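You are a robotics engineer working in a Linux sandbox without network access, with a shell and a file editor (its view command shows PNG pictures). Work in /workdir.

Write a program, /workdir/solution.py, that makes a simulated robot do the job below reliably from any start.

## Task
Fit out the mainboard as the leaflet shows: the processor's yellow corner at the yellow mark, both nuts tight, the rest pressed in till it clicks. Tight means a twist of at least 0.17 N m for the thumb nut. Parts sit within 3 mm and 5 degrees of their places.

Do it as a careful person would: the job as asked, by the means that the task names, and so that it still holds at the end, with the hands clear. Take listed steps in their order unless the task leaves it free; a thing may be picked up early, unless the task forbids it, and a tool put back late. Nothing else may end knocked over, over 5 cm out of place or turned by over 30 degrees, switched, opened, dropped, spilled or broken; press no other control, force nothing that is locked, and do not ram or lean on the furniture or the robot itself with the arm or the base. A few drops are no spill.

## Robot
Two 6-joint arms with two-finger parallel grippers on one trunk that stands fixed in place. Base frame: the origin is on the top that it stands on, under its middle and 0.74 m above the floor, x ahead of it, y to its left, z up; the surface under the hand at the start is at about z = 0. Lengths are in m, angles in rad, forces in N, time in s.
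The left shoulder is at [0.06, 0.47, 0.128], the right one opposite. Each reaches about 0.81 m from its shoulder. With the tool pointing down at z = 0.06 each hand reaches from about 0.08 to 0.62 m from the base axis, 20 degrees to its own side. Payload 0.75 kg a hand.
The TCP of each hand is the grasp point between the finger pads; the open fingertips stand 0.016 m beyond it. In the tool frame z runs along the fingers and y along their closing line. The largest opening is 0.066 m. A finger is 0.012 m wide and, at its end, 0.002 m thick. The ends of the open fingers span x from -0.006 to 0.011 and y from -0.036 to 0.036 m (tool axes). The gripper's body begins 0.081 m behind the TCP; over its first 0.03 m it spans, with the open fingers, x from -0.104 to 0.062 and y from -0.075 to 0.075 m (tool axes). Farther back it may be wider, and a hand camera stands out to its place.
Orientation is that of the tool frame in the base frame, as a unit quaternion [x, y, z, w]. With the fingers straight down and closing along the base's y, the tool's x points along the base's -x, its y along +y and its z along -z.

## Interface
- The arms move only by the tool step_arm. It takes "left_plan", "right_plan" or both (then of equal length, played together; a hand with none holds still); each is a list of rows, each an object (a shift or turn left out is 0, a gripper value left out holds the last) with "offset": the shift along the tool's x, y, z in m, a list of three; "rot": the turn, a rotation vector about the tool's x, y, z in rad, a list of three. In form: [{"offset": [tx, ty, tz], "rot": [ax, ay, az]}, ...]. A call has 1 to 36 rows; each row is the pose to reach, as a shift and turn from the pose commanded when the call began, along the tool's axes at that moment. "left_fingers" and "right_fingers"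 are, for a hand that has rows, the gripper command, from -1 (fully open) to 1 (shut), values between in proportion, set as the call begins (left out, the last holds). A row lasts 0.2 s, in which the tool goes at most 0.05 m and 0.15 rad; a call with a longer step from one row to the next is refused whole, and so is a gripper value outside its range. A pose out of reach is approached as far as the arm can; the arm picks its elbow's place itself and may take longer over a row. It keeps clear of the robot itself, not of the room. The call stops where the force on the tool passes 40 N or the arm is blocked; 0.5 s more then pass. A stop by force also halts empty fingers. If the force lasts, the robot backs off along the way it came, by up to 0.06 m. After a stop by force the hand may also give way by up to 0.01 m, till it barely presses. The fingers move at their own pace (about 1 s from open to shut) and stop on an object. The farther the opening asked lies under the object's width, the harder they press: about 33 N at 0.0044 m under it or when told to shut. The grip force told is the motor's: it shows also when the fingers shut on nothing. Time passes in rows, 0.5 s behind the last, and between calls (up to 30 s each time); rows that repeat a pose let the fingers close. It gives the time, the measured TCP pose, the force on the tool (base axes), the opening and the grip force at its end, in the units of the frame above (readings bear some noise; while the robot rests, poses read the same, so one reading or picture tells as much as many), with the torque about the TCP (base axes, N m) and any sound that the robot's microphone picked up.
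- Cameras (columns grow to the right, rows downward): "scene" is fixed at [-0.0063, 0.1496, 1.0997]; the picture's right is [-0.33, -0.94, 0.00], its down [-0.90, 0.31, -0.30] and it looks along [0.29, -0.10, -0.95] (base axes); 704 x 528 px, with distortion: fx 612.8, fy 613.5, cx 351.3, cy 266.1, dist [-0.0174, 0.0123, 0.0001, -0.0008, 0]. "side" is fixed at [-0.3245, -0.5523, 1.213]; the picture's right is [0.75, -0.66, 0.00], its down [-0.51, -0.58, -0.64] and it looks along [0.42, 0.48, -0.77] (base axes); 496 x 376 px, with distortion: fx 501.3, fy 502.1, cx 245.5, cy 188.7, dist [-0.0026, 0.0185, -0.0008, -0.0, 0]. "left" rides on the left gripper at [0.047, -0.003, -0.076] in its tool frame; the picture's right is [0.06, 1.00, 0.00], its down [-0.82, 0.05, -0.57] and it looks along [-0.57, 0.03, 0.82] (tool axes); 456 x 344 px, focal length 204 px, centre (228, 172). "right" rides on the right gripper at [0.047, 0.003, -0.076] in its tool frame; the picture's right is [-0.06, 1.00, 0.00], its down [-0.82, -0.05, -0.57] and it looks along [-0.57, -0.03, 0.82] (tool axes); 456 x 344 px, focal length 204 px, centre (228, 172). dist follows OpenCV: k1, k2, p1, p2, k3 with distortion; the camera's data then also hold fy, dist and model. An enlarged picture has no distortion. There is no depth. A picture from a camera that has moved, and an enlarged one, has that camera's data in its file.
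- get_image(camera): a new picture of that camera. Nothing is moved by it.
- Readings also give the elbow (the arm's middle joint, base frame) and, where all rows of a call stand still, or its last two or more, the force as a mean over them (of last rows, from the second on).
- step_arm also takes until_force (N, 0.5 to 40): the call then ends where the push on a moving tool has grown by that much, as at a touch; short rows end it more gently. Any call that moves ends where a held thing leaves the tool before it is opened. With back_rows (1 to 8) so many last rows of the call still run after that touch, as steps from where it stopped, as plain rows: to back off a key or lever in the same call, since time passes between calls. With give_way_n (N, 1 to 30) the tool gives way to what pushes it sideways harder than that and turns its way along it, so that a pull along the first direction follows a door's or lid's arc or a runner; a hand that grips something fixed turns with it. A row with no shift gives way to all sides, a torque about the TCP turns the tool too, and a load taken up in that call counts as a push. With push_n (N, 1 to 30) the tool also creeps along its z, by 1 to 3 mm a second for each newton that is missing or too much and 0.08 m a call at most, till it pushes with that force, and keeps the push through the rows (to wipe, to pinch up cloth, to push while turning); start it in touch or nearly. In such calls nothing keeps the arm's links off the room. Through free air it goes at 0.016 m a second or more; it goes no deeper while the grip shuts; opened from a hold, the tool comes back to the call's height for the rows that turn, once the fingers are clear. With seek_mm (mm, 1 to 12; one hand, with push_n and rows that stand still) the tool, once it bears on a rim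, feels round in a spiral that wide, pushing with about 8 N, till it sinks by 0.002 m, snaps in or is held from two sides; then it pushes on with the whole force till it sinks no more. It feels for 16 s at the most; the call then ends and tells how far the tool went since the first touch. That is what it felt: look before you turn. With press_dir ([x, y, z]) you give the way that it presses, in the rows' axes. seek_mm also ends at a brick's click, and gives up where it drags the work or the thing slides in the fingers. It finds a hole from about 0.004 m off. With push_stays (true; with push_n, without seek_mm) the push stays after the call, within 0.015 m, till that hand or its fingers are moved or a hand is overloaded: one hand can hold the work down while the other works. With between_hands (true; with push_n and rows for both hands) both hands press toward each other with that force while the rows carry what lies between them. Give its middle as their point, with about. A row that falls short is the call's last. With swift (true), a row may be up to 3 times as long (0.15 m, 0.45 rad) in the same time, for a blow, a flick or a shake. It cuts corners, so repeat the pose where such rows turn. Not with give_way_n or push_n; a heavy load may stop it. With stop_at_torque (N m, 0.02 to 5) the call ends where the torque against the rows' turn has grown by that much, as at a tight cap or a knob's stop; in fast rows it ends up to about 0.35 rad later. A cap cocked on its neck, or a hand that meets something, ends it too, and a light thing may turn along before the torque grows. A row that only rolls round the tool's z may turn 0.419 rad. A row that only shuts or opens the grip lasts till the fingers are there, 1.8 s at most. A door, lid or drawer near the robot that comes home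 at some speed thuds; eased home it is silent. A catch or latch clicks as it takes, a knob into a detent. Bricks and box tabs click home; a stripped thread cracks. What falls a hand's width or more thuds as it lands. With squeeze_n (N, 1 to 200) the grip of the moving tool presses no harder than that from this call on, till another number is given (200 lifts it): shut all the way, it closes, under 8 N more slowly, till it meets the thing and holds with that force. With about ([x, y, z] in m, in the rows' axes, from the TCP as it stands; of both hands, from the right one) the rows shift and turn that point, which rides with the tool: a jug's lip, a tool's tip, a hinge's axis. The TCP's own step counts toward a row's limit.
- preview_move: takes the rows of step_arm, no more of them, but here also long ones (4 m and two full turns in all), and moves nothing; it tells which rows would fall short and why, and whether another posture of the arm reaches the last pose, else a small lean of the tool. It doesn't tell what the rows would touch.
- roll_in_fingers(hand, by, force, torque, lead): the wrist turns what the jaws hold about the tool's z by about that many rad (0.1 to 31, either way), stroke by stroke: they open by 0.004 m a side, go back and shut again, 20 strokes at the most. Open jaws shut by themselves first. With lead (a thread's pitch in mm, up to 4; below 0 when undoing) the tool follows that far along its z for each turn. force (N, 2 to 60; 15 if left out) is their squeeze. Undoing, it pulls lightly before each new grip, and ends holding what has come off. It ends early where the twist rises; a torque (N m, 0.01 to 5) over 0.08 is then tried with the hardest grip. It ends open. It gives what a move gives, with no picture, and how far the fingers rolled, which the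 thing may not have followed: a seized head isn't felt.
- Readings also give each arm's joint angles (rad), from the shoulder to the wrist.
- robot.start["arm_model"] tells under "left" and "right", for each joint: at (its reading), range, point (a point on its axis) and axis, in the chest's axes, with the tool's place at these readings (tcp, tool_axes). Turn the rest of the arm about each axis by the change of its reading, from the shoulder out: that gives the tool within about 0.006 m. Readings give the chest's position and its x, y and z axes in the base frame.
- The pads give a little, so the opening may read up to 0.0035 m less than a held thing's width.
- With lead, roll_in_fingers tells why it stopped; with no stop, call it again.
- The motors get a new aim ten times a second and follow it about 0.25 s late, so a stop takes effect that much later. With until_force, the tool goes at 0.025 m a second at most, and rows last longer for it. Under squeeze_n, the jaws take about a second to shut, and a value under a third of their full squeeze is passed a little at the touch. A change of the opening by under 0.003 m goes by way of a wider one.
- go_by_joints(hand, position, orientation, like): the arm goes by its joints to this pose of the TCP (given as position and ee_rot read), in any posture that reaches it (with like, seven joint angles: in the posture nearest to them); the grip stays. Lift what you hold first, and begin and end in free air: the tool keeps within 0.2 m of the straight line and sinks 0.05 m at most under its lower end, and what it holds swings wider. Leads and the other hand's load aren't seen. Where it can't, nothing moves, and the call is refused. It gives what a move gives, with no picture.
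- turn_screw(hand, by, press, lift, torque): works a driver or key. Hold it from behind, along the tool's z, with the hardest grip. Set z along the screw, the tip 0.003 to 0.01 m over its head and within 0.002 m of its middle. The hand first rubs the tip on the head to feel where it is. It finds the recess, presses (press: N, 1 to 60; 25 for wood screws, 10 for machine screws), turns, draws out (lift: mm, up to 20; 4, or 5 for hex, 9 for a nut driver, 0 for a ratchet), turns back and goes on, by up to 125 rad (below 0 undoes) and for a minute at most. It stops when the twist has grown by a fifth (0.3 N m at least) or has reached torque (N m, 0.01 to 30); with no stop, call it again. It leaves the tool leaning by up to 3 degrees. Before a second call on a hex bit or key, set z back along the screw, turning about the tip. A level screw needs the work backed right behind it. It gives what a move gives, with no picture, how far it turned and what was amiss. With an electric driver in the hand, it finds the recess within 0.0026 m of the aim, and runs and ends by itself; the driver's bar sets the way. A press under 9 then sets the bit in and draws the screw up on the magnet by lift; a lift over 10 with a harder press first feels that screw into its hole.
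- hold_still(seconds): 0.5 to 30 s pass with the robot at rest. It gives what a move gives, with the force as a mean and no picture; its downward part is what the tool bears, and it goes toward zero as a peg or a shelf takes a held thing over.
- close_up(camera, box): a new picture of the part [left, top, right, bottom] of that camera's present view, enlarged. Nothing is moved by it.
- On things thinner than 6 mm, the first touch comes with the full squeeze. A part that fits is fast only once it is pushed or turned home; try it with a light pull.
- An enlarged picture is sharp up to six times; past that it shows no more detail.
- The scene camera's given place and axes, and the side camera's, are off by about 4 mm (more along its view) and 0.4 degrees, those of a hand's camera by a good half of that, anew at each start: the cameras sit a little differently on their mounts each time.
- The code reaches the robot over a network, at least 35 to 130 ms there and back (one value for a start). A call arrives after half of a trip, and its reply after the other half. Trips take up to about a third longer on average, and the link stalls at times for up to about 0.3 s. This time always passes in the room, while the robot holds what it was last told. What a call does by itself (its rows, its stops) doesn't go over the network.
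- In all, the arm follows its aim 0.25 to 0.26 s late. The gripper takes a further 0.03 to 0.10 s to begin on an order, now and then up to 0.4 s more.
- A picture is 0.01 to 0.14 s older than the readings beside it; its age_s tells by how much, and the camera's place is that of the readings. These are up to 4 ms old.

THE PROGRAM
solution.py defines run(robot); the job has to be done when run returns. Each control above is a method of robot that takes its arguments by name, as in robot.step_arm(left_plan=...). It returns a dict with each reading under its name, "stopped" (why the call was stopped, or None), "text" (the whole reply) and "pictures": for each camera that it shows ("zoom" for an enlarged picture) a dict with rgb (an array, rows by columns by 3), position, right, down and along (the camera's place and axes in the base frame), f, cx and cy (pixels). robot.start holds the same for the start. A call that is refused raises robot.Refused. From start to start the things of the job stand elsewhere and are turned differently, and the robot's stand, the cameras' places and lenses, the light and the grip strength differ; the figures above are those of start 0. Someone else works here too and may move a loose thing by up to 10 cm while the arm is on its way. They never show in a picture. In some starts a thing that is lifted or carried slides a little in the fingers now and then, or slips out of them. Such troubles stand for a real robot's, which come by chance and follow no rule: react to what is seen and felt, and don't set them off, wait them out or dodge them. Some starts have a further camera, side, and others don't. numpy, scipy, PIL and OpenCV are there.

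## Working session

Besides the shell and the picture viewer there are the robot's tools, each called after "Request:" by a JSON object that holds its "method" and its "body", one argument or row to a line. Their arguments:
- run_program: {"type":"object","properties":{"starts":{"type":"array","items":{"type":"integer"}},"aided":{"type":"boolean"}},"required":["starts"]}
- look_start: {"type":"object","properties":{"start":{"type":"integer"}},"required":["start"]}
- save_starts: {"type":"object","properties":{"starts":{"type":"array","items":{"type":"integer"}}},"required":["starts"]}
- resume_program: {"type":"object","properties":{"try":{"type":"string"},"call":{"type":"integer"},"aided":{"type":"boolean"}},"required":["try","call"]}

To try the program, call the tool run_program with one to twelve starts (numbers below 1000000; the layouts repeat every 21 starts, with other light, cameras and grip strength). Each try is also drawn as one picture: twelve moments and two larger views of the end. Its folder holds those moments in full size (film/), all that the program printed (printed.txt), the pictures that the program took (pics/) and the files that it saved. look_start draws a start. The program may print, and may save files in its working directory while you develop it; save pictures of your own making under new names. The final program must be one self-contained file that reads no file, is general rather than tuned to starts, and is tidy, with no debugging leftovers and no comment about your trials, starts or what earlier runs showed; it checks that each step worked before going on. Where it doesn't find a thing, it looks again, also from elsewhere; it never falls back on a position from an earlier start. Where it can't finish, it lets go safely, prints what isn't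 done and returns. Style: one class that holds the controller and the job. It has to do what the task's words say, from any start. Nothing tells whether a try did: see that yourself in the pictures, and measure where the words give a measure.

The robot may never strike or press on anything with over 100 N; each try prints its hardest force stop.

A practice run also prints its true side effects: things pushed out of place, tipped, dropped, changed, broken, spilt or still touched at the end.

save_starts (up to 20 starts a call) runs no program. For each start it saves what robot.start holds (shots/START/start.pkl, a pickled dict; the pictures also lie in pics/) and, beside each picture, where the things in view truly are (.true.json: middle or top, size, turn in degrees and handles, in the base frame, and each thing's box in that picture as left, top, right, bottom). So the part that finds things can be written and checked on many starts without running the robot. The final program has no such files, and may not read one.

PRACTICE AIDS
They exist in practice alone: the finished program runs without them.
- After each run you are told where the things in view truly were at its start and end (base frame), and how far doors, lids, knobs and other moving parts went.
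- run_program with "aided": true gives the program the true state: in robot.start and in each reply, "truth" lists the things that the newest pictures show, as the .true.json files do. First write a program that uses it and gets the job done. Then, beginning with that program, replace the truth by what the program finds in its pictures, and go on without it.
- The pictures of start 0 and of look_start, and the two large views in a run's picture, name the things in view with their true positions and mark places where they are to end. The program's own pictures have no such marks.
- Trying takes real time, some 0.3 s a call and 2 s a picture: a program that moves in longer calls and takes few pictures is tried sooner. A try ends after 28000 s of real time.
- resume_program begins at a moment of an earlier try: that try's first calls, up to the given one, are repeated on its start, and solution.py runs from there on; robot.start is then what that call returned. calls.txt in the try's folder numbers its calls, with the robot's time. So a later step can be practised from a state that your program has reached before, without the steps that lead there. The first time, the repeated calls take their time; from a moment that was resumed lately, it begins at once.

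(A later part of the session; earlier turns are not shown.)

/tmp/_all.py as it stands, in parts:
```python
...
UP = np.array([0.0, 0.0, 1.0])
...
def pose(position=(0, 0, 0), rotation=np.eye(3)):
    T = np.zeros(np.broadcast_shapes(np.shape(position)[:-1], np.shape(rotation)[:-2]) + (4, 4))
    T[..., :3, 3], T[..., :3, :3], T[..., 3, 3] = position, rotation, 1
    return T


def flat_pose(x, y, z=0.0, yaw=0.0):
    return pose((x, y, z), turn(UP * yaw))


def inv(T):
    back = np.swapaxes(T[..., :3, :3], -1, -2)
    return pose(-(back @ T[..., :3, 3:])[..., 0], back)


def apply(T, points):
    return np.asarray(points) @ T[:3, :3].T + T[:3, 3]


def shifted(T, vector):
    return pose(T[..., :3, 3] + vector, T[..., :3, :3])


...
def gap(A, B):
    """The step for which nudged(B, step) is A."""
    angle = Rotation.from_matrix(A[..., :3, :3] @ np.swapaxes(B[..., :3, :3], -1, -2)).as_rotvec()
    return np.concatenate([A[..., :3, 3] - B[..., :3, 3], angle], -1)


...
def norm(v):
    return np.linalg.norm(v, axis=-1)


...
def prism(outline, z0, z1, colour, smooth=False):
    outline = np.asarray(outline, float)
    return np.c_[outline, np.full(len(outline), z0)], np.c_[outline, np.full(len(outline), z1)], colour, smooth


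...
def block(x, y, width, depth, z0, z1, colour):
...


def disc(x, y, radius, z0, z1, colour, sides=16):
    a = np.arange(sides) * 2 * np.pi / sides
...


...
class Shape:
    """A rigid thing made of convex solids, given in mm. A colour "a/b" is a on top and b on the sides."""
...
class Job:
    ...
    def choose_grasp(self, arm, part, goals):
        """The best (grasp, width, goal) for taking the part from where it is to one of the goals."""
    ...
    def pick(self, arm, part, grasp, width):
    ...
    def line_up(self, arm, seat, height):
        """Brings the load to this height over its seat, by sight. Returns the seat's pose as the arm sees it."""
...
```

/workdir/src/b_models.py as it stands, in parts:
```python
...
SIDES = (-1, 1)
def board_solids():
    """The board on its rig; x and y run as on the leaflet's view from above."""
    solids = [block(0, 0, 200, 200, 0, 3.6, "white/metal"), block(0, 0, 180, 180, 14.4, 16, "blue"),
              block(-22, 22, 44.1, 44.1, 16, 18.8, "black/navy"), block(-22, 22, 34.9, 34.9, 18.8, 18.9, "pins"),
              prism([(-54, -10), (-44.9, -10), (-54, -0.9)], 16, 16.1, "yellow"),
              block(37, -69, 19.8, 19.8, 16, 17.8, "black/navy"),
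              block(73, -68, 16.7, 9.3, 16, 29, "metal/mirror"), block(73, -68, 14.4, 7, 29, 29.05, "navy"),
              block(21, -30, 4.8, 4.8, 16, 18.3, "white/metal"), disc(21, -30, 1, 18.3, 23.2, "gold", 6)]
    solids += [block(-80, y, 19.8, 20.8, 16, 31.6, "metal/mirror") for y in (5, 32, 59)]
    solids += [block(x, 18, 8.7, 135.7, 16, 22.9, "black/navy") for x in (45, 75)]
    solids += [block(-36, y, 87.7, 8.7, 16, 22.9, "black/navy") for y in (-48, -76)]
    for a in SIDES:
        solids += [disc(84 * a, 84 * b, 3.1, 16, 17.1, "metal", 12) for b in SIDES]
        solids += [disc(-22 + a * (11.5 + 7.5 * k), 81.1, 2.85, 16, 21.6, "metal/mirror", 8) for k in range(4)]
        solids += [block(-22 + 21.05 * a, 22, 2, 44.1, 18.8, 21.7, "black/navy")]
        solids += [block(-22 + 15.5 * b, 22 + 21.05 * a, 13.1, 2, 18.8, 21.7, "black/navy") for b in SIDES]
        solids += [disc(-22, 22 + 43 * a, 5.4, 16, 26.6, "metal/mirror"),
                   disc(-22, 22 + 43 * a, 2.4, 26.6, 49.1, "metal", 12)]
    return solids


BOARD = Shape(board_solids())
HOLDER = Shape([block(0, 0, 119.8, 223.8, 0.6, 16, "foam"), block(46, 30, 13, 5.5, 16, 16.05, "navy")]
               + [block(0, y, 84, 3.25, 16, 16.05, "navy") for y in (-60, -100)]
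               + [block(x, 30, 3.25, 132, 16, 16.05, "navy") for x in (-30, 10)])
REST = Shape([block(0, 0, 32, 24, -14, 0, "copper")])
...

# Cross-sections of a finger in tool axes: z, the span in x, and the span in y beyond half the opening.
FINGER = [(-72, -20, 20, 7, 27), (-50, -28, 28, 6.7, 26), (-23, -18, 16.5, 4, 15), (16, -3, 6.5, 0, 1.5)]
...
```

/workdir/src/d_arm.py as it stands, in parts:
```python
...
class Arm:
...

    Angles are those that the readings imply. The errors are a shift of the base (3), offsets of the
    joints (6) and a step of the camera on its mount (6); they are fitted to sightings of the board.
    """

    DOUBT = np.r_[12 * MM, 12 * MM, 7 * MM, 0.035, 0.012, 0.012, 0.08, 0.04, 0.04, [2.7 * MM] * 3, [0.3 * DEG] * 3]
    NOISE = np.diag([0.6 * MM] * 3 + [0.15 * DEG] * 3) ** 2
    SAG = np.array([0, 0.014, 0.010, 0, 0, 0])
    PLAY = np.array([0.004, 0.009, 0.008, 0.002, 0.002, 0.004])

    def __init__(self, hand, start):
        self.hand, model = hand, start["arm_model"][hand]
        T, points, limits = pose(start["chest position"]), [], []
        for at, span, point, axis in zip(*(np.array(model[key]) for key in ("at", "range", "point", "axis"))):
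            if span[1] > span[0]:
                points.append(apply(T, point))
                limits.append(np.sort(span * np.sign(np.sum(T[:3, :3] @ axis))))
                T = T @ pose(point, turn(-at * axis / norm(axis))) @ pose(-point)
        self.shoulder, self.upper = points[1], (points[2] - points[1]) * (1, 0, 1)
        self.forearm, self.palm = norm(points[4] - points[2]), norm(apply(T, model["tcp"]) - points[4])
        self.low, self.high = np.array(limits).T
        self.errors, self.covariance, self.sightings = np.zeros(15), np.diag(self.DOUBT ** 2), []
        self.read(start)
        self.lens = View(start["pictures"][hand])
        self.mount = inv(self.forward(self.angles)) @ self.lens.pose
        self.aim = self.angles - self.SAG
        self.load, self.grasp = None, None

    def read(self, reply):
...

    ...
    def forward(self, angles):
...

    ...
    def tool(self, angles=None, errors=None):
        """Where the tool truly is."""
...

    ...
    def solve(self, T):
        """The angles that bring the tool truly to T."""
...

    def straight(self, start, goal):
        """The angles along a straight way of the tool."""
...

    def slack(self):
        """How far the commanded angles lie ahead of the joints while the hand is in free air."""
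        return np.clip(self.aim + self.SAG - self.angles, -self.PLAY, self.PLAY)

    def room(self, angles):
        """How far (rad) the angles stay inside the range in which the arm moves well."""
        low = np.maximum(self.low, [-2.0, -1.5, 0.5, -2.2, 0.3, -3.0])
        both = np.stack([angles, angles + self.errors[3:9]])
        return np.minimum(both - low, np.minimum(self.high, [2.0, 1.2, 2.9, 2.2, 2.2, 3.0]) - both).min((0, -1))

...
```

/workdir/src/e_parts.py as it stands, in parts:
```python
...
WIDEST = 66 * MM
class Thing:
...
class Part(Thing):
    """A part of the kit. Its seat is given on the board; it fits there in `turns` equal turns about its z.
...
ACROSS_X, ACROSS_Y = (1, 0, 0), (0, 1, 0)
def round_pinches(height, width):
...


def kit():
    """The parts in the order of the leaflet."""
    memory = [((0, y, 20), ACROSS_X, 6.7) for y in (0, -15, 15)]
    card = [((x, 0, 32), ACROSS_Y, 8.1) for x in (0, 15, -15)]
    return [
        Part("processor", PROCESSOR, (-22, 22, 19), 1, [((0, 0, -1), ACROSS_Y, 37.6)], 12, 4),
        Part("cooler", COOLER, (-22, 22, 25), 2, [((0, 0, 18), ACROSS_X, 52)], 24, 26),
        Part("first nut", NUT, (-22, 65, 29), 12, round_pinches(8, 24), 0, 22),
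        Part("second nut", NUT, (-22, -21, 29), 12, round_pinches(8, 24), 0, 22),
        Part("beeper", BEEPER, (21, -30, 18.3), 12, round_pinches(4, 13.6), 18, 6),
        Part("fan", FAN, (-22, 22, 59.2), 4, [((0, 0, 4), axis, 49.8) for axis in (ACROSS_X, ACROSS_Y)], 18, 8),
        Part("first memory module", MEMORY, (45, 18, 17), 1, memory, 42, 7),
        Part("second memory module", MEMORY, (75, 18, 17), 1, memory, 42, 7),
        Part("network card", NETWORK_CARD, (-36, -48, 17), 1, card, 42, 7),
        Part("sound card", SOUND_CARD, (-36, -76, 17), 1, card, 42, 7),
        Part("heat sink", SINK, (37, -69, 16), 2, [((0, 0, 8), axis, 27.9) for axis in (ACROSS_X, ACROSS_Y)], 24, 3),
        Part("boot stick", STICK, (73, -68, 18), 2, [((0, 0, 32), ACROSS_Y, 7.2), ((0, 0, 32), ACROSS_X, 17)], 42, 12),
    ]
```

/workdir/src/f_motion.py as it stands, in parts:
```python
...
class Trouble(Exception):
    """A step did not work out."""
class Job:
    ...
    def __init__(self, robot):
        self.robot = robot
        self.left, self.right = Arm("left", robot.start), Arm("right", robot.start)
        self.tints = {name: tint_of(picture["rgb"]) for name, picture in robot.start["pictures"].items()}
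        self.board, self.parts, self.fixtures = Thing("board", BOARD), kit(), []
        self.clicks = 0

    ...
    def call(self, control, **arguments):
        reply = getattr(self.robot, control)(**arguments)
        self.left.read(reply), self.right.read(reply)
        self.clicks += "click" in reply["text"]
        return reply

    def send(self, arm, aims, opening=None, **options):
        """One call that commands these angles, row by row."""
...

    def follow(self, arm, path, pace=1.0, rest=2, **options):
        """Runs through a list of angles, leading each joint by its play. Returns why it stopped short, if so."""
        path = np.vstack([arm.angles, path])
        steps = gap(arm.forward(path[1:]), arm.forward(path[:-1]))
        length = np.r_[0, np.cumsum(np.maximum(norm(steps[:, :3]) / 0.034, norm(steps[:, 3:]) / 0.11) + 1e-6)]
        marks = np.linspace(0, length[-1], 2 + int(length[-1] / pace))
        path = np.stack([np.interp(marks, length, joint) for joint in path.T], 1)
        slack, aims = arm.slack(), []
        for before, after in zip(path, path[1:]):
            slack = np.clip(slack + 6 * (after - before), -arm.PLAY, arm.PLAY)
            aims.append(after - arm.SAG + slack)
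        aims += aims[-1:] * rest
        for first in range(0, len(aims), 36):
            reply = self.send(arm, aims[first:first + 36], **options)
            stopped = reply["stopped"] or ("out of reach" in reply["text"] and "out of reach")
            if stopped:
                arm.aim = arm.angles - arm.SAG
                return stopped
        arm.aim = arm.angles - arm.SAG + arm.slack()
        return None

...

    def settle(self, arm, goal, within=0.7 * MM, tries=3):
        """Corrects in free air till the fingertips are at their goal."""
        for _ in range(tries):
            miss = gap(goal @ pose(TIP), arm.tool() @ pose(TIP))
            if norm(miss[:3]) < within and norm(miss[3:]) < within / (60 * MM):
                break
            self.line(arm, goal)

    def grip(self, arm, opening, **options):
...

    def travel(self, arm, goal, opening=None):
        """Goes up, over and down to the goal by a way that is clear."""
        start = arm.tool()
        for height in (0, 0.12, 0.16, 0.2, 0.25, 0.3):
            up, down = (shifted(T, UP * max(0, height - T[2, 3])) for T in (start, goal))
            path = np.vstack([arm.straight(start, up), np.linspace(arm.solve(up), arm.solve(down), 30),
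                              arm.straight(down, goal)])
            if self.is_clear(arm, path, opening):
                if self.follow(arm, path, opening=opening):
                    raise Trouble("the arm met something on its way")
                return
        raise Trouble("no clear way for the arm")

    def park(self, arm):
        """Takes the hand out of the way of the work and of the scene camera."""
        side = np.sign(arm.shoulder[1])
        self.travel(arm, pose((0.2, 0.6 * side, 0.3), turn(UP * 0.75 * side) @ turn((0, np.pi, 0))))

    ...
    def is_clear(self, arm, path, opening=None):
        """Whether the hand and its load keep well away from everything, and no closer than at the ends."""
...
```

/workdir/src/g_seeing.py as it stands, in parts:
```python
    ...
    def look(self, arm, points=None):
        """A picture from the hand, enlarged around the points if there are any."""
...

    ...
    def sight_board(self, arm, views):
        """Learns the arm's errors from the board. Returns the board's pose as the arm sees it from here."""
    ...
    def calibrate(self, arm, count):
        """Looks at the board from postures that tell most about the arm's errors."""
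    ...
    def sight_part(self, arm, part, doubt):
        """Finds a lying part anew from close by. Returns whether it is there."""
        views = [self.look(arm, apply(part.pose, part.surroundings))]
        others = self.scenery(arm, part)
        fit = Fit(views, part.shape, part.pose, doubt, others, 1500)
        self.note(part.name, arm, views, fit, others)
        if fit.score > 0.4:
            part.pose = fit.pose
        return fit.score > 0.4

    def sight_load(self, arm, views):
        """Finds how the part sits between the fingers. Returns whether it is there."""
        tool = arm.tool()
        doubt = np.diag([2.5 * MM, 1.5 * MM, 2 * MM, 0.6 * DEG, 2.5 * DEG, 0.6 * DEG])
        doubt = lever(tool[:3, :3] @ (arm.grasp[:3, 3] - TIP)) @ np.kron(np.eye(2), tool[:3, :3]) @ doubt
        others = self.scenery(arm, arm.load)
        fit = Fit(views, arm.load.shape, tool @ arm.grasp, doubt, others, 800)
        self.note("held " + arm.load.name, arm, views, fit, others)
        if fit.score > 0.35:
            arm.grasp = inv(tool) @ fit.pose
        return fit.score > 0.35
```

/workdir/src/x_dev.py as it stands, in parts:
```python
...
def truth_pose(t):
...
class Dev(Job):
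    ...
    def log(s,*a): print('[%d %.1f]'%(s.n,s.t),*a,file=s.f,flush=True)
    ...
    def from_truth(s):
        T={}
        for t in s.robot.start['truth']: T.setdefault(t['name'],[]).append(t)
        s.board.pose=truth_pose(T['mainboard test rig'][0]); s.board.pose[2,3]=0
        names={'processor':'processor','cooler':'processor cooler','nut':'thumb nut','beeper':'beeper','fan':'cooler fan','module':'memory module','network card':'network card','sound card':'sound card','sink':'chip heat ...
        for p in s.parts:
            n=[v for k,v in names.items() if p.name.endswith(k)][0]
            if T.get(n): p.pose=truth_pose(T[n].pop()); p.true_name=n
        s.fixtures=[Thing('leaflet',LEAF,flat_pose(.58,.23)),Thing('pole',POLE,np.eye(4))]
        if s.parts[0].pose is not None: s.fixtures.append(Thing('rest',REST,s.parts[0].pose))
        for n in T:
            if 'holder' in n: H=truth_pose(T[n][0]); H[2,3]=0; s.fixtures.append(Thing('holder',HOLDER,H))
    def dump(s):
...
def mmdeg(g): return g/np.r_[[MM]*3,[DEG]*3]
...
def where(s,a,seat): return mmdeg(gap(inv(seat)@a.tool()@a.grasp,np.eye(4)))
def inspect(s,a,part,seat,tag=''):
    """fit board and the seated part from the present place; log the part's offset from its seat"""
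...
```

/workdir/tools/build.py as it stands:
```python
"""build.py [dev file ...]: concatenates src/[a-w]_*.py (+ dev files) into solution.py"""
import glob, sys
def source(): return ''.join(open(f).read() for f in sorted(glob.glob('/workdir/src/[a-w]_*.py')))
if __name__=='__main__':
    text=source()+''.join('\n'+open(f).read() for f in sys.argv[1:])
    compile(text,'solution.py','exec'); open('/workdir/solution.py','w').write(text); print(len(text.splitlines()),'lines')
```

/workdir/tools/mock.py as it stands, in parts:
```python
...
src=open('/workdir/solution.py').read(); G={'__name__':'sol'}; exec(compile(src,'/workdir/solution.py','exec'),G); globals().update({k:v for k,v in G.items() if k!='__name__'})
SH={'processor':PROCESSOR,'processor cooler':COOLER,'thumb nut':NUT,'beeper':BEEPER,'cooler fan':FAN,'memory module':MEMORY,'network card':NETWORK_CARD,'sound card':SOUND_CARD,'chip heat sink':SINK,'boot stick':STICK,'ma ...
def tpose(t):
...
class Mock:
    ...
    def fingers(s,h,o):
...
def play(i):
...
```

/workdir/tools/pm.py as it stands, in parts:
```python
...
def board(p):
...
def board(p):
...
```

```bash
cd /workdir
python3 - <<'E'
s=open('/workdir/src/b_models.py').read()
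a=s.index('    solids = [block(0, 0, 200'); b=s.index('    return solids')
s=s[:a]+'''    solids = [block(0, 0, 200, 200, 0, 7.6, "white/metal"), block(0, 0, 180, 180, 18.4, 20, "blue"),
              block(-22, 22, 44.1, 44.1, 20, 22.8, "black/navy"), block(-22, 22, 34.9, 34.9, 22.8, 22.9, "pins"),
              prism([(-54, -10), (-44.9, -10), (-54, -0.9)], 20, 20.1, "yellow"),
              block(37, -69, 19.8, 19.8, 20, 21.8, "black/navy"),
              block(73, -68, 16.7, 9.3, 20, 33, "metal/mirror"), block(73, -68, 14.4, 7, 33, 33.05, "navy"),
              block(21, -30, 4.8, 4.8, 20, 22.3, "white/metal"), disc(21, -30, 1, 22.3, 27.2, "gold", 6)]
    solids += [block(-80, y, 19.8, 20.8, 20, 35.6, "metal/mirror") for y in (5, 32, 59)]
    solids += [block(x, 18, 8.7, 135.7, 20, 26.9, "black/navy") for x in (45, 75)]
    solids += [block(-36, y, 87.7, 8.7, 20, 26.9, "black/navy") for y in (-48, -76)]
    for a in SIDES:
        solids += [disc(84 * a, 84 * b, 3.1, 20, 21.1, "metal", 12) for b in SIDES]
        solids += [disc(-22 + a * (11.5 + 7.5 * k), 81.1, 2.85, 20, 25.6, "metal/mirror", 8) for k in range(4)]
        solids += [block(-22 + 21.05 * a, 22, 2, 44.1, 22.8, 25.7, "black/navy")]
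        solids += [block(-22 + 15.5 * b, 22 + 21.05 * a, 13.1, 2, 22.8, 25.7, "black/navy") for b in SIDES]
        solids += [disc(-22, 22 + 43 * a, 5.4, 20, 30.6, "metal/mirror"),
                   disc(-22, 22 + 43 * a, 2.4, 30.6, 51.5, "metal", 12)]
'''+s[b:]
s=s.replace('''# Cross-sections of a finger''','''ARM_BASE = Shape([disc(0, 0, 108, 0, 22, "hidden"), disc(0, 0, 85, 22, 175, "hidden")])

# Cross-sections of a finger''')
open('/workdir/src/b_models.py','w').write(s)

s=open('/workdir/src/e_parts.py').read()
for a,b in [("(-22, 22, 19), 1, [((0, 0, -1), ACROSS_Y, 37.6)], 12, 4)","(-22, 22, 23), 1, [((0, 0, -1), ACROSS_Y, 37.6)], 12, 3)"),
 ("(-22, 22, 25), 2, [((0, 0, 18), ACROSS_X, 52)], 24, 26)","(-22, 22, 29), 2, [((0, 0, 20), axis, 52) for axis in (ACROSS_X, ACROSS_Y)], 24, 22)"),
 ("(-22, 65, 29)","(-22, 65, 32.5)"),("(-22, -21, 29)","(-22, -21, 32.5)"),("0, 22),\n        Part(\"second","0, 20),\n        Part(\"second"),("0, 22),\n        Part(\"beeper","0, 20),\n        Part(\"beeper"),
 ("(21, -30, 18.3), 12, round_pinches(4, 13.6), 18, 6)","(21, -30, 22.5), 12, round_pinches(4, 13.6), 18, 5)"),("(-22, 22, 59.2)","(-22, 22, 63.2)"),("18, 8),","18, 7),"),
 ("18, 17), 1, memory, 42, 7","18, 21), 1, memory, 42, 6"),(", 17), 1, card, 42, 7",", 21), 1, card, 42, 6"),("(37, -69, 16)","(37, -69, 20)"),("24, 3),","24, 2),"),("(73, -68, 18)","(73, -68, 22)"),("42, 12)","42, 11)")]:
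    assert a in s,a; s=s.replace(a,b)
open('/workdir/src/e_parts.py','w').write(s)

s=open('/workdir/src/d_arm.py').read()
s=s.replace("PLAY = np.array([0.004, 0.009, 0.008, 0.002, 0.002, 0.004])","PLAY = np.array([0.0045, 0.009, 0.006, 0.0015, 0.0015, 0.004])")
s=s.replace("self.aim = self.angles - self.SAG\n","self.aim, self.target = self.angles - self.SAG, self.angles\n")
a=s.index("    def slack(self)"); b=s.index("    def room(")
s=s[:a]+'''    def anchor(self):
        """In free air, the commanded angles cannot be farther from the joints than their play allows."""
        self.aim = np.clip(self.aim, self.angles - self.SAG - self.PLAY, self.angles - self.SAG + self.PLAY)
        self.target = self.angles

'''+s[b:]
open('/workdir/src/d_arm.py','w').write(s)

s=open('/workdir/src/f_motion.py').read()
a=s.index("    def follow("); b=s.index("    def settle(")
s=s[:a]+'''    def follow(self, arm, path, pace=1.0, rest=2, free=True, **options):
        """Runs through a list of angles, leading each joint by its play. Returns why it stopped short, if so."""
        path = np.vstack([arm.target, path])
        steps = gap(arm.forward(path[1:]), arm.forward(path[:-1]))
        length = np.r_[0, np.cumsum(np.maximum(norm(steps[:, :3]) / 0.034, norm(steps[:, 3:]) / 0.11) + 1e-6)]
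        marks = np.linspace(0, length[-1], 2 + int(length[-1] / pace))
        path = np.stack([np.interp(marks, length, joint) for joint in path.T], 1)
        recent = path[1:] - path[np.maximum(np.arange(1, len(path)) - 3, 0)]
        aims = list(path[1:] - arm.SAG + arm.PLAY * np.clip(recent / 0.002, -1, 1))
        aims += aims[-1:] * rest
        arm.target = path[-1]
        for first in range(0, len(aims), 36):
            reply = self.send(arm, aims[first:first + 36], **options)
            stopped = reply["stopped"] or ("out of reach" in reply["text"] and "out of reach")
            if stopped:
                arm.aim = arm.angles
                break
        if free or stopped:
            arm.anchor()
        return stopped

    def line(self, arm, goal, pace=1.0, **options):
        return self.follow(arm, arm.straight(arm.tool(arm.target), goal), pace, **options)

'''+s[b:]
s=s.replace('''self.board, self.parts, self.fixtures = Thing("board", BOARD), kit(), []''','''self.board, self.parts = Thing("board", BOARD), kit()
        self.fixtures = [Thing("base", ARM_BASE, flat_pose(*arm.shoulder[:2])) for arm in (self.left, self.right)]''')
s=s.replace('''"click" in reply["text"]''','''"snap" in reply["text"] or "click" in reply["text"]''')
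open('/workdir/src/f_motion.py','w').write(s)

s=open('/workdir/src/x_dev.py').read()
s=s.replace("for t in s.robot.start['truth']: T","import sys; sys.path.insert(0,'/workdir/tools'); from lay import layout\n        c=[t for t in s.robot.start['truth'] if t['name'] in('processor cooler','cooler fan','chip heat sink')][0]\n        L=[l for l in map(layout,range(20)) if any(norm(np.array(t['centre'])-c['centre'])<.002 and t['name']==c['name'] for t in l)][0]\n        for t in L: T")
s=s.replace("s.fixtures=[Thing","s.fixtures+=[Thing").replace("flat_pose(.58,.23)","flat_pose(.61,.2)")
s=s.replace("s.fixtures.append(Thing('rest',REST,s.parts[0].pose))","s.fixtures.append(Thing('rest',REST,s.parts[0].pose)); s.parts[0].stand=s.fixtures[-1]")
s=s.replace("        for n in T:\n            if 'holder' in n: H=truth_pose(T[n][0]); H[2,3]=0; s.fixtures.append(Thing('holder',HOLDER,H))",
"        H=s.parts[-1].pose@pose((-.046,-.03,-.005)); s.fixtures.append(Thing('holder',HOLDER,H))")
open('/workdir/src/x_dev.py','w').write(s)
E
cat > /tmp/x1.py <<'E'
def experiment(s):
    s.from_truth(); a=s.left; rnd=np.random.RandomState(1)
    s.park(s.right); s.calibrate(a,6); s.log('errors',a.errors*1e3)
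    for p in s.parts:
        if 'nut' in p.name or p.pose is None or abs(p.pose[2,2])<.9: continue
        try:
            c=s.choose_grasp(a,p,[s.board.pose@x for x in p.seats])
            if c is None: s.log('NO GRASP',p.name); continue
            G,w,goal=c; seat=inv(s.board.pose)@goal; s.log('=====',p.name,'tilt',np.degrees(np.arccos(-G[2,2])))
            s.pick(a,p,G,w)
            S=s.line_up(a,seat,p.travel+.004); n=s.clicks
            at=lambda z,d=(0,0): shifted(S,np.r_[d,z])@inv(a.grasp)
            for k in range(0 if p.name in('processor','heat sink') else 6):
                d=rnd.randn(2)*.0012; s.line(a,at(p.travel+.003,d),.3); h=where(s,a,S)
                s.line(a,at(p.travel-.003,d),.1,free=False); s.log('TRY',h[:3],'->',where(s,a,S),a.force)
                if s.clicks>n: break
            if s.clicks==n:
                s.line(a,at(p.travel+.003),.3); v=[s.look(a),s.look(a,apply(a.tool()@a.grasp,p.surroundings))]; o=a.grasp; s.sight_load(a,v[1:]); s.log('slid',mmdeg(gap(a.grasp,o))); S=s.sight_board(a,v)@seat
                s.settle(a,at(p.travel+.003),tries=6); s.log('DOWN',where(s,a,S)); last=9
                for z in np.r_[np.linspace(p.travel-.003,-.003,3),-.006,-.01,-.014,-.019,-.024]:
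                    s.line(a,at(z),.1,free=False); x=where(s,a,S); s.log('DOWN %.1f'%(z*1e3),x,a.force)
                    if s.clicks>n or (z<-.005 and p.name in('processor','cooler')) or x[2]-z*1e3>26: break
            s.follow(a,[a.angles],free=False); s.log('eased',where(s,a,S),a.force)
            s.grip(a,min(w+.006,WIDEST)); s.log('opened',where(s,a,S),a.force); a.load=None; p.pose=goal; a.anchor()
            s.line(a,shifted(a.tool(),UP*.045),.5); s.grip(a,WIDEST); inspect(s,a,p,seat)
        except Trouble as e:
            s.log('TROUBLE',e); 
            if a.load: return
E
sed -i 's/fit.score > 0.4:/fit.score > 0.25:/; s/return fit.score > 0.4$/return fit.score > 0.25/; s/fit.score > 0.35/fit.score > 0.25/' src/g_seeing.py
python3 tools/build.py src/x_dev.py /tmp/x1.py; OMP_NUM_THREADS=1 python3 tools/mock.py 0 1 2 3 4 5 7 9 12; for i in 0 1 2 3 4 5 7 9 12; do echo $i $(grep -E "===|TROU|NO |Error" /tmp/mock$i/log.txt | sed 's/\[[^]]*\]//; s/=====//; s/tilt \([0-9]*\).*/\1/; s/memory module/ram/; s/TROUBLE the fingers.*//') | cut -c1-250; done
```

```text
1004 lines
CRASH
mock 0 sim 12 s, cpu 0 s
mock 1 sim 267 s, cpu 2 s
mock 2 sim 233 s, cpu 2 s
mock 3 sim 273 s, cpu 2 s
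mock 4 sim 244 s, cpu 2 s
mock 5 sim 178 s, cpu 3 s
mock 7 sim 277 s, cpu 2 s
mock 9 sim 324 s, cpu 4 s
mock 12 sim 300 s, cpu 3 s
0
1 processor 0 cooler 0 beeper 0 fan 0 first ram 23 TROUBLE no clear way for the arm second ram 12 heat sink 0 boot stick 29 TROUBLE no clear way for the arm
2 processor 0 cooler 23 TROUBLE no clear way for the arm beeper 0 fan 0 first ram 42 TROUBLE no clear way for the arm second ram 23 TROUBLE no clear way for the arm heat sink 0 boot stick 36
3 processor 0 cooler 0 beeper 0 fan 0 first ram 29 TROUBLE no clear way for the arm second ram 12 heat sink 0 boot stick 29 TROUBLE no clear way for the arm
4 processor 0 cooler 0 beeper 0 fan 0 first ram 12 second ram 0 TROUBLE no clear way for the arm
5 processor 0 cooler 0 NO GRASP beeper fan 0 first ram 42 TROUBLE no clear way for the arm second ram 12 TROUBLE no clear way for the arm heat sink 0 TROUBLE no clear way for the arm boot stick 29
7 processor 0 cooler 0 beeper 0 fan 0 first ram 29 TROUBLE no clear way for the arm second ram 17 heat sink 0 boot stick 29 TROUBLE no clear way for the arm
9 processor 6 cooler 0 beeper 0 fan 0 first ram 0 second ram 0 heat sink 0 boot stick 0 TROUBLE no clear way for the arm
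12 processor 0 cooler 0 beeper 0 fan 0 first ram 23 TROUBLE no clear way for the arm second ram 6 sound card 0 heat sink 0 boot stick 23 TROUBLE no clear way for the arm
```

```bash
cd /workdir; tail -3 /tmp/mock0/log.txt; python3 - <<'E'
s=open('/workdir/src/f_motion.py').read()
a=s.index("    def travel("); b=s.index("    def park(")
s=s[:a]+'''    def route(self, arm, goal, opening=None):
        """A clear way to the goal: straight up, over in an arch and straight down."""
        share = np.linspace(0, 1, 30)[:, None]
        for lean, bend in ((0, 0), (0.12, 0), (0.25, 0.15), (0.4, 0.35), (0.45, 0.15), (0.7, 0.6), (0.8, 0.3)):
            for height in (0, 0.11, 0.15, 0.2):
                up, down = (arm.rising(T, height) for T in (arm.tool(), goal))
                over = up[-1] + (down[-1] - up[-1]) * share
                over += np.sin(np.pi * share) ** 0.7 * (0, -lean, bend, 0, lean - bend, 0)
                over[:, 4] = np.minimum(over[:, 4], 2.1 + abs(np.cos(np.pi * share[:, 0])))
                path = np.vstack([up, over, down[::-1]])
                if self.is_clear(arm, path, opening):
                    return path
        raise Trouble("no clear way for the arm")

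    def travel(self, arm, goal, opening=None):
        if self.follow(arm, self.route(arm, goal, opening), opening=opening):
            raise Trouble("the arm was stopped on its way")

'''+s[b:]
s=s.replace("share = np.linspace(0, 1, 30)[:, None]","share = np.linspace(0, 1, 32)[1:-1, None]")
open('/workdir/src/f_motion.py','w').write(s)
s=open('/workdir/src/d_arm.py').read()
s=s.replace('''    def anchor(self):''','''    def rising(self, T, height):
        """The angles on the way straight up from T to this height, as far as the arm goes."""
        path = self.solve(shifted(T, UP * np.arange(0, max(height - T[2, 3], 1e-6), 0.01)[:, None]))
        return path[:1 + np.cumprod(self.room(path[1:]) > 0.03).sum()] if len(path) > 1 else path

    def anchor(self):''')
open('/workdir/src/d_arm.py','w').write(s)
E
cat > /tmp/sum.sh <<'E'
cd /workdir; OMP_NUM_THREADS=1 python3 tools/mock.py "$@" | grep -v ^mock; for i in "$@"; do echo $i $(grep -E "===|TROU|NO |Error" /tmp/mock$i/log.txt | sed 's/\[[^]]*\]//; s/=====//; s/tilt \([0-9]*\).*/\1/; s/memory module/ram/; s/TROUBLE the fingers.*//') | cut -c1-250; done
E
python3 tools/build.py src/x_dev.py /tmp/x1.py; bash /tmp/sum.sh 0 1 2 3 4 5 7 9 12
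```

```text
    raise Trouble("no clear way for the arm")
sol.Trouble: no clear way for the arm

1014 lines
0 processor 0 cooler 0 beeper 0 fan 0 first ram 23 second ram 12 heat sink 0 boot stick 29
1 processor 0 cooler 0 beeper 0 fan 0 first ram 23 second ram 12 heat sink 0 boot stick 29
2 processor 0 cooler 23 TROUBLE no clear way for the arm beeper 0 fan 0 first ram 42 second ram 23 heat sink 0 boot stick 36
3 processor 0 cooler 0 beeper 0 fan 0 first ram 29 second ram 12 heat sink 0 boot stick 29
4 processor 0 cooler 0 beeper 0 fan 0 first ram 12 second ram 0 network card 0 heat sink 6 boot stick 17
5 processor 0 cooler 0 NO GRASP beeper fan 0 first ram 42 second ram 12 heat sink 17 boot stick 29
7 processor 0 cooler 0 beeper 0 fan 0 first ram 29 second ram 17 heat sink 0 boot stick 29
9 processor 6 cooler 0 beeper 0 fan 0 first ram 0 second ram 0 heat sink 0 boot stick 0
12 processor 0 cooler 0 beeper 0 fan 0 first ram 23 second ram 6 sound card 0 heat sink 0 boot stick 23
```

Request:
{"method": "run_program", "body": {
  "starts": [12,4,9],
  "aided": true
}}

```text
start 12: the program ran to its end; ended at 361 s after 273 calls; force stops 0; side effects: rig memory0 is still touched; picture: runs/017_start12/film.png
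truly, at the start (base frame, m): mainboard test rig middle [0.347, 0.144, 0.026], turned 2.0 degrees; processor middle [0.186, 0.354, 0.017], turned -63.0 degrees; processor cooler middle [0.298, 0.417, 0.021], turned -86.0 degrees; thumb nut middle [0.36, 0.319, 0.008], turned 170.0 degrees; thumb nut middle [0.458, 0.347, 0.008], turned 109.0 degrees; cooler fan middle [0.45, 0.473, 0.008], turned -121.0 degrees; memory module middle [0.378, -0.014, 0.028], turned -88.0 degrees; memory module middle [0.379, -0.053, 0.028], turned -88.0 degrees; network card middle [0.197, 0.183, 0.006], turned -90.0 degrees; sound card middle [0.249, -0.047, 0.038], turned -88.0 degrees; chip heat sink middle [0.269, 0.497, 0.008], turned 0.0 degrees; boot stick middle [0.38, -0.089, 0.029], turned -88.0 degrees; beeper middle [0.243, 0.33, 0.007], turned -40.0 degrees; arcade stick case middle [0.33, -0.44, 0.026], turned -90.0 degrees; leaflet middle [0.629, -0.44, 0.133], turned -90.0 degrees; shaft sleeve middle [0.395, -0.25, 0.016], turned -90.0 degrees
truly, at the end (base frame, m): mainboard test rig middle [0.347, 0.144, 0.026], turned 2.0 degrees; processor middle [0.324, 0.165, 0.026], turned 2.0 degrees; processor cooler middle [0.325, 0.165, 0.05], turned -178.0 degrees; thumb nut middle [0.36, 0.319, 0.008], turned 170.0 degrees; thumb nut middle [0.458, 0.347, 0.008], turned 109.0 degrees; cooler fan middle [0.325, 0.165, 0.073], turned -178.0 degrees; memory module middle [0.422, 0.165, 0.049], turned 2.0 degrees; memory module middle [0.391, 0.162, 0.041], turned 2.0 degrees; network card middle [0.197, 0.183, 0.006], turned -90.0 degrees; sound card middle [0.249, -0.047, 0.038], turned -88.0 degrees; chip heat sink middle [0.269, 0.497, 0.008], turned 0.0 degrees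; boot stick middle [0.38, -0.089, 0.029], turned -88.0 degrees; beeper middle [0.369, 0.115, 0.029], turned -85.0 degrees; leaflet middle [0.629, 0.17, 0.133], turned -90.0 degrees; card holder middle [0.349, -0.044, 0.008], turned -88.0 degrees; processor rest middle [0.186, 0.354, 0.007], turned -63.0 degrees

start 4: the program ran to its end; ended at 558 s after 430 calls; force stops 4, the hardest at 43 N; side effects: none; picture: runs/017_start4/film.png
truly, at the start (base frame, m): mainboard test rig middle [0.269, 0.185, 0.026], turned -89.0 degrees; processor middle [0.285, 0.343, 0.017], turned -80.0 degrees; processor cooler middle [0.297, 0.481, 0.021], turned -97.0 degrees; thumb nut middle [0.473, 0.323, 0.008], turned -121.0 degrees; thumb nut middle [0.434, 0.432, 0.008], turned 133.0 degrees; cooler fan middle [0.525, 0.468, 0.008], turned 151.0 degrees; memory module middle [0.388, 0.02, 0.028], turned -96.0 degrees; memory module middle [0.384, -0.02, 0.028], turned -96.0 degrees; network card middle [0.296, 0.0, 0.038], turned -96.0 degrees; sound card middle [0.393, -0.106, 0.006], turned -180.0 degrees; chip heat sink middle [0.419, 0.348, 0.008], turned 28.0 degrees; boot stick middle [0.38, -0.055, 0.029], turned -96.0 degrees; beeper middle [0.072, 0.245, 0.007], turned 167.0 degrees; card holder middle [0.355, -0.007, 0.008], turned -96.0 degrees; ball top middle [0.334, -0.145, 0.016], turned -96.0 degrees; small orange button middle [0.395, -0.185, 0.015], turned -90.0 degrees
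truly, at the end (base frame, m): mainboard test rig middle [0.269, 0.185, 0.026], turned -89.0 degrees; processor middle [0.291, 0.207, 0.027], turned -86.0 degrees; processor cooler middle [0.29, 0.21, 0.052], turned -89.0 degrees; thumb nut middle [0.473, 0.323, 0.008], turned -121.0 degrees; thumb nut middle [0.434, 0.432, 0.008], turned 133.0 degrees; cooler fan middle [0.289, 0.211, 0.074], turned 91.0 degrees; memory module middle [0.294, 0.117, 0.03], turned 91.0 degrees; memory module middle [0.293, 0.146, 0.042], turned -89.0 degrees; network card middle [0.159, 0.211, 0.017], turned -92.0 degrees; sound card middle [0.393, -0.106, 0.006], turned -180.0 degrees; chip heat sink middle [0.201, 0.146, 0.029], turned -89.0 degrees; boot stick middle [0.203, 0.11, 0.046], turned -89.0 degrees; beeper middle [0.246, 0.154, 0.028], turned -173.0 degrees; card holder middle [0.353, -0.005, 0.008], turned -96.0 degrees; processor rest middle [0.285, 0.343, 0.007], turned -80.0 degrees; ball top middle [0.334, -0.145, 0.016], turned -96.0 degrees

start 9: the program ran to its end; ended at 473 s after 367 calls; force stops 2, the hardest at 46 N; side effects: none; picture: runs/017_start9/film.png
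truly, at the start (base frame, m): mainboard test rig middle [0.182, 0.212, 0.026], turned -77.0 degrees; processor middle [0.219, 0.428, 0.017], turned -83.0 degrees; processor cooler middle [0.49, 0.523, 0.021], turned -59.0 degrees; thumb nut middle [0.333, 0.305, 0.008], turned 67.0 degrees; thumb nut middle [0.398, 0.378, 0.008], turned -110.0 degrees; cooler fan middle [0.316, 0.437, 0.008], turned -124.0 degrees; memory module middle [0.308, 0.044, 0.028], turned -84.0 degrees; memory module middle [0.312, 0.004, 0.028], turned -84.0 degrees; network card middle [0.125, 0.045, 0.015], turned -55.0 degrees; sound card middle [0.147, -0.062, 0.016], turned 3.0 degrees; chip heat sink middle [0.311, 0.368, 0.008], turned 15.0 degrees; boot stick middle [0.316, -0.031, 0.029], turned -84.0 degrees; beeper middle [0.285, 0.506, 0.007], turned -103.0 degrees; card holder middle [0.281, 0.011, 0.008], turned -84.0 degrees; ball top middle [0.28, -0.125, 0.016], turned -90.0 degrees; small orange button middle [0.345, -0.135, 0.015], turned -90.0 degrees
truly, at the end (base frame, m): mainboard test rig middle [0.182, 0.212, 0.026], turned -77.0 degrees; processor middle [0.219, 0.428, 0.017], turned -83.0 degrees; processor cooler middle [0.198, 0.237, 0.05], turned -77.0 degrees; thumb nut middle [0.333, 0.305, 0.008], turned 67.0 degrees; thumb nut middle [0.398, 0.378, 0.008], turned -110.0 degrees; cooler fan middle [0.198, 0.237, 0.073], turned -167.0 degrees; memory module middle [0.217, 0.143, 0.04], turned -77.0 degrees; memory module middle [0.214, 0.167, 0.038], turned -77.0 degrees; network card middle [0.124, 0.044, 0.015], turned -56.0 degrees; sound card middle [0.147, -0.062, 0.016], turned 4.0 degrees; chip heat sink middle [0.123, 0.16, 0.029], turned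 -77.0 degrees; boot stick middle [0.153, 0.094, 0.014], turned -160.0 degrees; beeper middle [0.163, 0.175, 0.027], turned -164.0 degrees; card holder middle [0.281, 0.012, 0.008], turned -83.0 degrees; ball top middle [0.28, -0.125, 0.016], turned -90.0 degrees; joystick unit middle [0.2, -0.18, 0.037], turned -90.0 degrees
```

```bash
cd /workdir; cat > tools/lg.sh <<'E'
# lg.sh run pattern [cut] : compact log
grep -E "$2" /workdir/runs/$1/log.txt | sed 's/^\[\([0-9]*\) [0-9.]*\]/\1/; s/ count [0-9]* sd.*//; s/\([0-9]\.[0-9]\)[0-9]*/\1/g; s/  */ /g; s/\[ /[/g; s/ \]/]/g; s/reply step_arm//; s/the commanded pose is now the measured one//g' | cut -c1-${3:-120}
E
bash tools/lg.sh 017_start12 "===|TRY|DOWN|reply|SEATED|TROU|slid|eased|opened" | head -100
```

```text
19 ===== processor tilt 0.0
42 slid [-0.1 0.0 -0.0 -0.2 -0.4 0.1]
47 DOWN [0.2 -0.0 6.2 -0.0 0.0 0.2]
48 DOWN 0.0 [0.6 -0.9 2.2 -0.2 -0.1 -0.4] [0.9 -0.9 3.0]
49 DOWN -1.5 [0.6 -0.9 2.1 -0.1 -0.2 -0.4] [-0.5 0.7 6.6]
50 DOWN -3.0 [0.6 -0.9 2.1 -0.1 -0.2 -0.4] [-1.1 1.5 8.8]
51 DOWN -6.0 [0.7 -1.0 2.1 -0.1 -0.3 -0.2] [-1.1 1.1 14.8]
52 eased [-0.5 -1.2 2.6 -0.0 -0.2 -0.6] [0.7 -0.4 -2.8]
53 opened [-0.9 -1.5 3.1 -0.0 -0.2 -0.6] [-0.1 1.0 -3.1]
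57 SEATED processor [0.2 -1.5 0.6 -3.8 -0.1 -1.2]
57 ===== cooler tilt 0.0
81 TRY [0.0 -0.0 23.9] -> [-0.9 1.0 18.1 -0.3 -0.2 -0.1] [-2.8 1.1 -0.0]
83 TRY [0.4 1.5 23.6] -> [-1.2 5.2 22.6 0.7 0.3 -0.1] [4.0 -5.9 -2.1]
85 TRY [-1.1 4.5 25.8] -> [-2.9 5.2 24.0 0.7 0.6 -0.1] [1.0 -1.5 0.3]
87 TRY [-3.0 1.3 27.3] -> [-5.4 3.6 25.2 0.7 0.6 0.0] [1.1 -0.5 0.5]
89 TRY [-3.0 1.3 27.6] -> [-4.6 3.3 24.5 0.8 0.7 0.0] [1.5 -0.9 0.2]
91 TRY [-4.7 3.8 28.3] -> [-4.1 5.0 25.3 0.6 0.6 0.] [0.9 -0.5 0.6]
94 slid [-0.0 -0.0 0.0 -0.0 0.1 0.0]
95 DOWN [0.0 0.0 25.4 0.0 0.1 0.0]
96 DOWN 19.0 [0.2 -0.7 21.2 0.3 0.2 0.0] [0.8 -0.5 0.4]
97 DOWN 8.0 [0.4 -0.9 10.6 0.3 0.3 0.1] [0.5 -0.8 0.5]
98 DOWN -3.0 [-0.2 0.1 4.3 0.6 0.5 -0.0] [-0.0 0.3 7.6]
99 DOWN -6.0 [-0.7 0.7 4.2 0.7 0.5 0.1] [-0.3 1.0 13.3]
100 eased [0.1 -0.3 4.7 0.5 0.4 0.0] [1.7 -1.9 -4.0]
101 opened [-0.8 1.3 8.7 1.1 0.9 -0.0] [2.2 -2.6 -2.3]
105 SEATED cooler [-0.5 0.4 3.7 2.4 0.9 0.1]
105 ===== beeper tilt 0.0
129 TRY [0.0 0.0 8.6] -> [0.9 -0.1 5.7 0.0 -0.4 0.4] [-0.9 1.7 6.3]
131 TRY [0.3 0.2 8.0] -> [3.6 0.7 6.0 0.0 -0.3 -0.0] [-5. 6.4 3.6]
133 TRY [2.1 -0.3 8.3] -> [4.3 0.2 6.4 0.0 -0.4 0.0] [0.5 -0.1 1.7]
135 TRY [2.5 0.1 9.0] -> [3.0 1.0 6.0 0.1 -0.7 0.0] [3.3 -4.9 3.5]
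137 TRY [0.7 0.5 12.1] -> [0.7 0.5 7.9 0.1 -0.9 0.0] [1.0 -1.6 2.0]
139 TRY [-0.1 1.8 11.4] -> [1.8 2.0 8.9 0.1 -0.7 0.0] [-1.3 1. 1.3]
142 slid [0.0 0. -0.0 -0.0 -0.0 0.0]
148 DOWN [-1.7 -0.3 5.7 -0.1 0.5 0.0]
149 DOWN 2.0 [0.1 -0.0 1.9 -0.0 0.3 -0.0] [-0.1 -0.0 3.6]
150  None | heard: snap
150 DOWN -0.5 [-0.7 -0.2 0.7 -0.1 0.4 -0.0] [-1.0 0.1 7.0]
151 eased [-0.4 -0.2 0.7 -0.1 0.4 -0.0] [-3.7 4.0 -0.0]
152 opened [-1.2 -0.4 0.1 -0.1 0.6 -0.0] [-4.3 5.0 0.0]
156 SEATED beeper [-0.6 -0.0 1.2 0.1 0.8 0.2]
156 ===== fan tilt 0.0
175 TRY [-0.4 0.1 9.0] -> [-1.4 1.2 7.2 0.0 0.1 0.0] [-1.3 1.1 5.9]
177 TRY [0.7 1.1 8.0] -> [-1.5 1.5 6.5 0.3 0.3 0.0] [-0.2 0.2 3.9]
179 TRY [-0.3 -0.0 9.8] -> [-1.7 1.3 7.5 0.5 0.4 0.0] [0.9 -0.5 2.7]
181 TRY [0.6 1.1 11.0] -> [-0.4 2.4 8.8 0.6 0.5 0.0] [0.6 -1.1 3.8]
183 TRY [0.9 0.9 11.4] -> [-0.6 3.0 8.7 0.5 0.4 0.0] [0.6 -1.0 3.2]
185 TRY [0.7 -0.0 11.7] -> [-0.6 1.1 9.3 0.5 0.4 -0.1] [0.8 -0.9 1.9]
188 slid [0.0 0.0 0.1 -0.1 0.3 -0.0]
191 DOWN [-0.3 0.3 9.9 0.1 0.0 0.0]
192 DOWN 4.0 [-1.3 0.5 4.9 0.0 0.2 -0.0] [0.8 -0.6 1.9]
193 DOWN 0.5 [-1.3 0.9 3.0 0.2 0.4 0.0] [0.1 -0.5 4.0]
194  None | heard: snap
194 DOWN -3.0 [-1.0 0.9 1.9 0.2 0.2 0.0] [-0.2 -0.6 9.6]
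195 eased [-0.8 0.7 1.9 0.1 0.2 0.0] [0.1 -0.1 -2.7]
196 opened [-0.7 0.5 2.3 0.1 0.2 -0.0] [-0.3 0.1 -3.1]
200 SEATED fan [-1.1 0.3 2.0 -0.2 0.1 -0.0]
200 ===== first memory module tilt 29.9
224 TRY [-0.3 0.7 7.3] -> [0.0 0.8 6.3 0.0 -0.2 0.1] [0.8 -0.0 4.2]
226 TRY [0.6 0.2 10.0] -> [1.5 1.3 5.8 -0.0 0.1 0.1] [0.5 -2.3 4.6]
228 TRY [-0.5 1.3 6.7] -> [0.0 0.7 6.7 0.1 0.1 0.1] [-1.9 3.6 1.9]
230 TRY [-0.7 2.4 8.2] -> [-0.4 2.2 6.1 0.0 -0.2 0.1] [3.7 -3.7 1.9]
232 TRY [-0.5 -0.8 11.2] -> [0.2 -2.0 5.1 -0.3 -0.2 -0.2] [-2.5 2.9 3.6]
234 TRY [0.0 -1.9 5.0] -> [1.3 4.9 6.2 -0.1 0.0 -0.0] [6.0 -8.1 -0.1]
237 slid [0.0 -0.0 0.0 0.1 0.1 -0.0]
241 DOWN [-0.3 -0.3 9.4 -0.0 -0.0 -0.1]
242 DOWN 3.0 [-0.0 -0.8 6.0 -0.1 -0.0 -0.2] [0. -2.4 5.9]
243 DOWN 0.0 [-0.0 -0.6 5.1 -0.0 -0.3 -0.2] [1.4 -3.8 9.7]
244 DOWN -3.0 [-0.0 -0.6 4.9 0.1 -0.4 -0.2] [1.7 -4.6 12.6]
245 DOWN -6.0 [-0.0 -0.6 4.6 0.0 -0.5 -0.2] [1.4 -4.4 15.8]
246 DOWN -10.0 [-0.0 -0.6 4.4 -0.0 -0.8 -0.1] [0.4 -2.7 19.1]
247 DOWN -14.0 [0.3 -0.8 3.6 -0.1 -0.8 -0.1] [-2.5 -0.4 20.9]
248 DOWN -19.0 [0.2 -0.9 1.7 -0.1 -1.1 -0.2] [-2. -2.5 24.4]
249 DOWN -24.0 [0.2 -1.6 -1.0 -0.3 -1.1 -0.2] [-4.5 0.6 25.1]
250 eased [0.4 -1.8 -1.4 -0.3 -1.2 -0.3] [-2.2 2.7 -0.5]
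251 opened [0.6 -1.9 -1.2 -0.3 -1.2 -0.3] [-2.0 2.6 -1.4]
255 SEATED first memory module [0.1 -0.6 2.1 1.6 -0.0 -0.1]
255 ===== second memory module tilt 12.0
273 TROUBLE the board is not where it was seen
```

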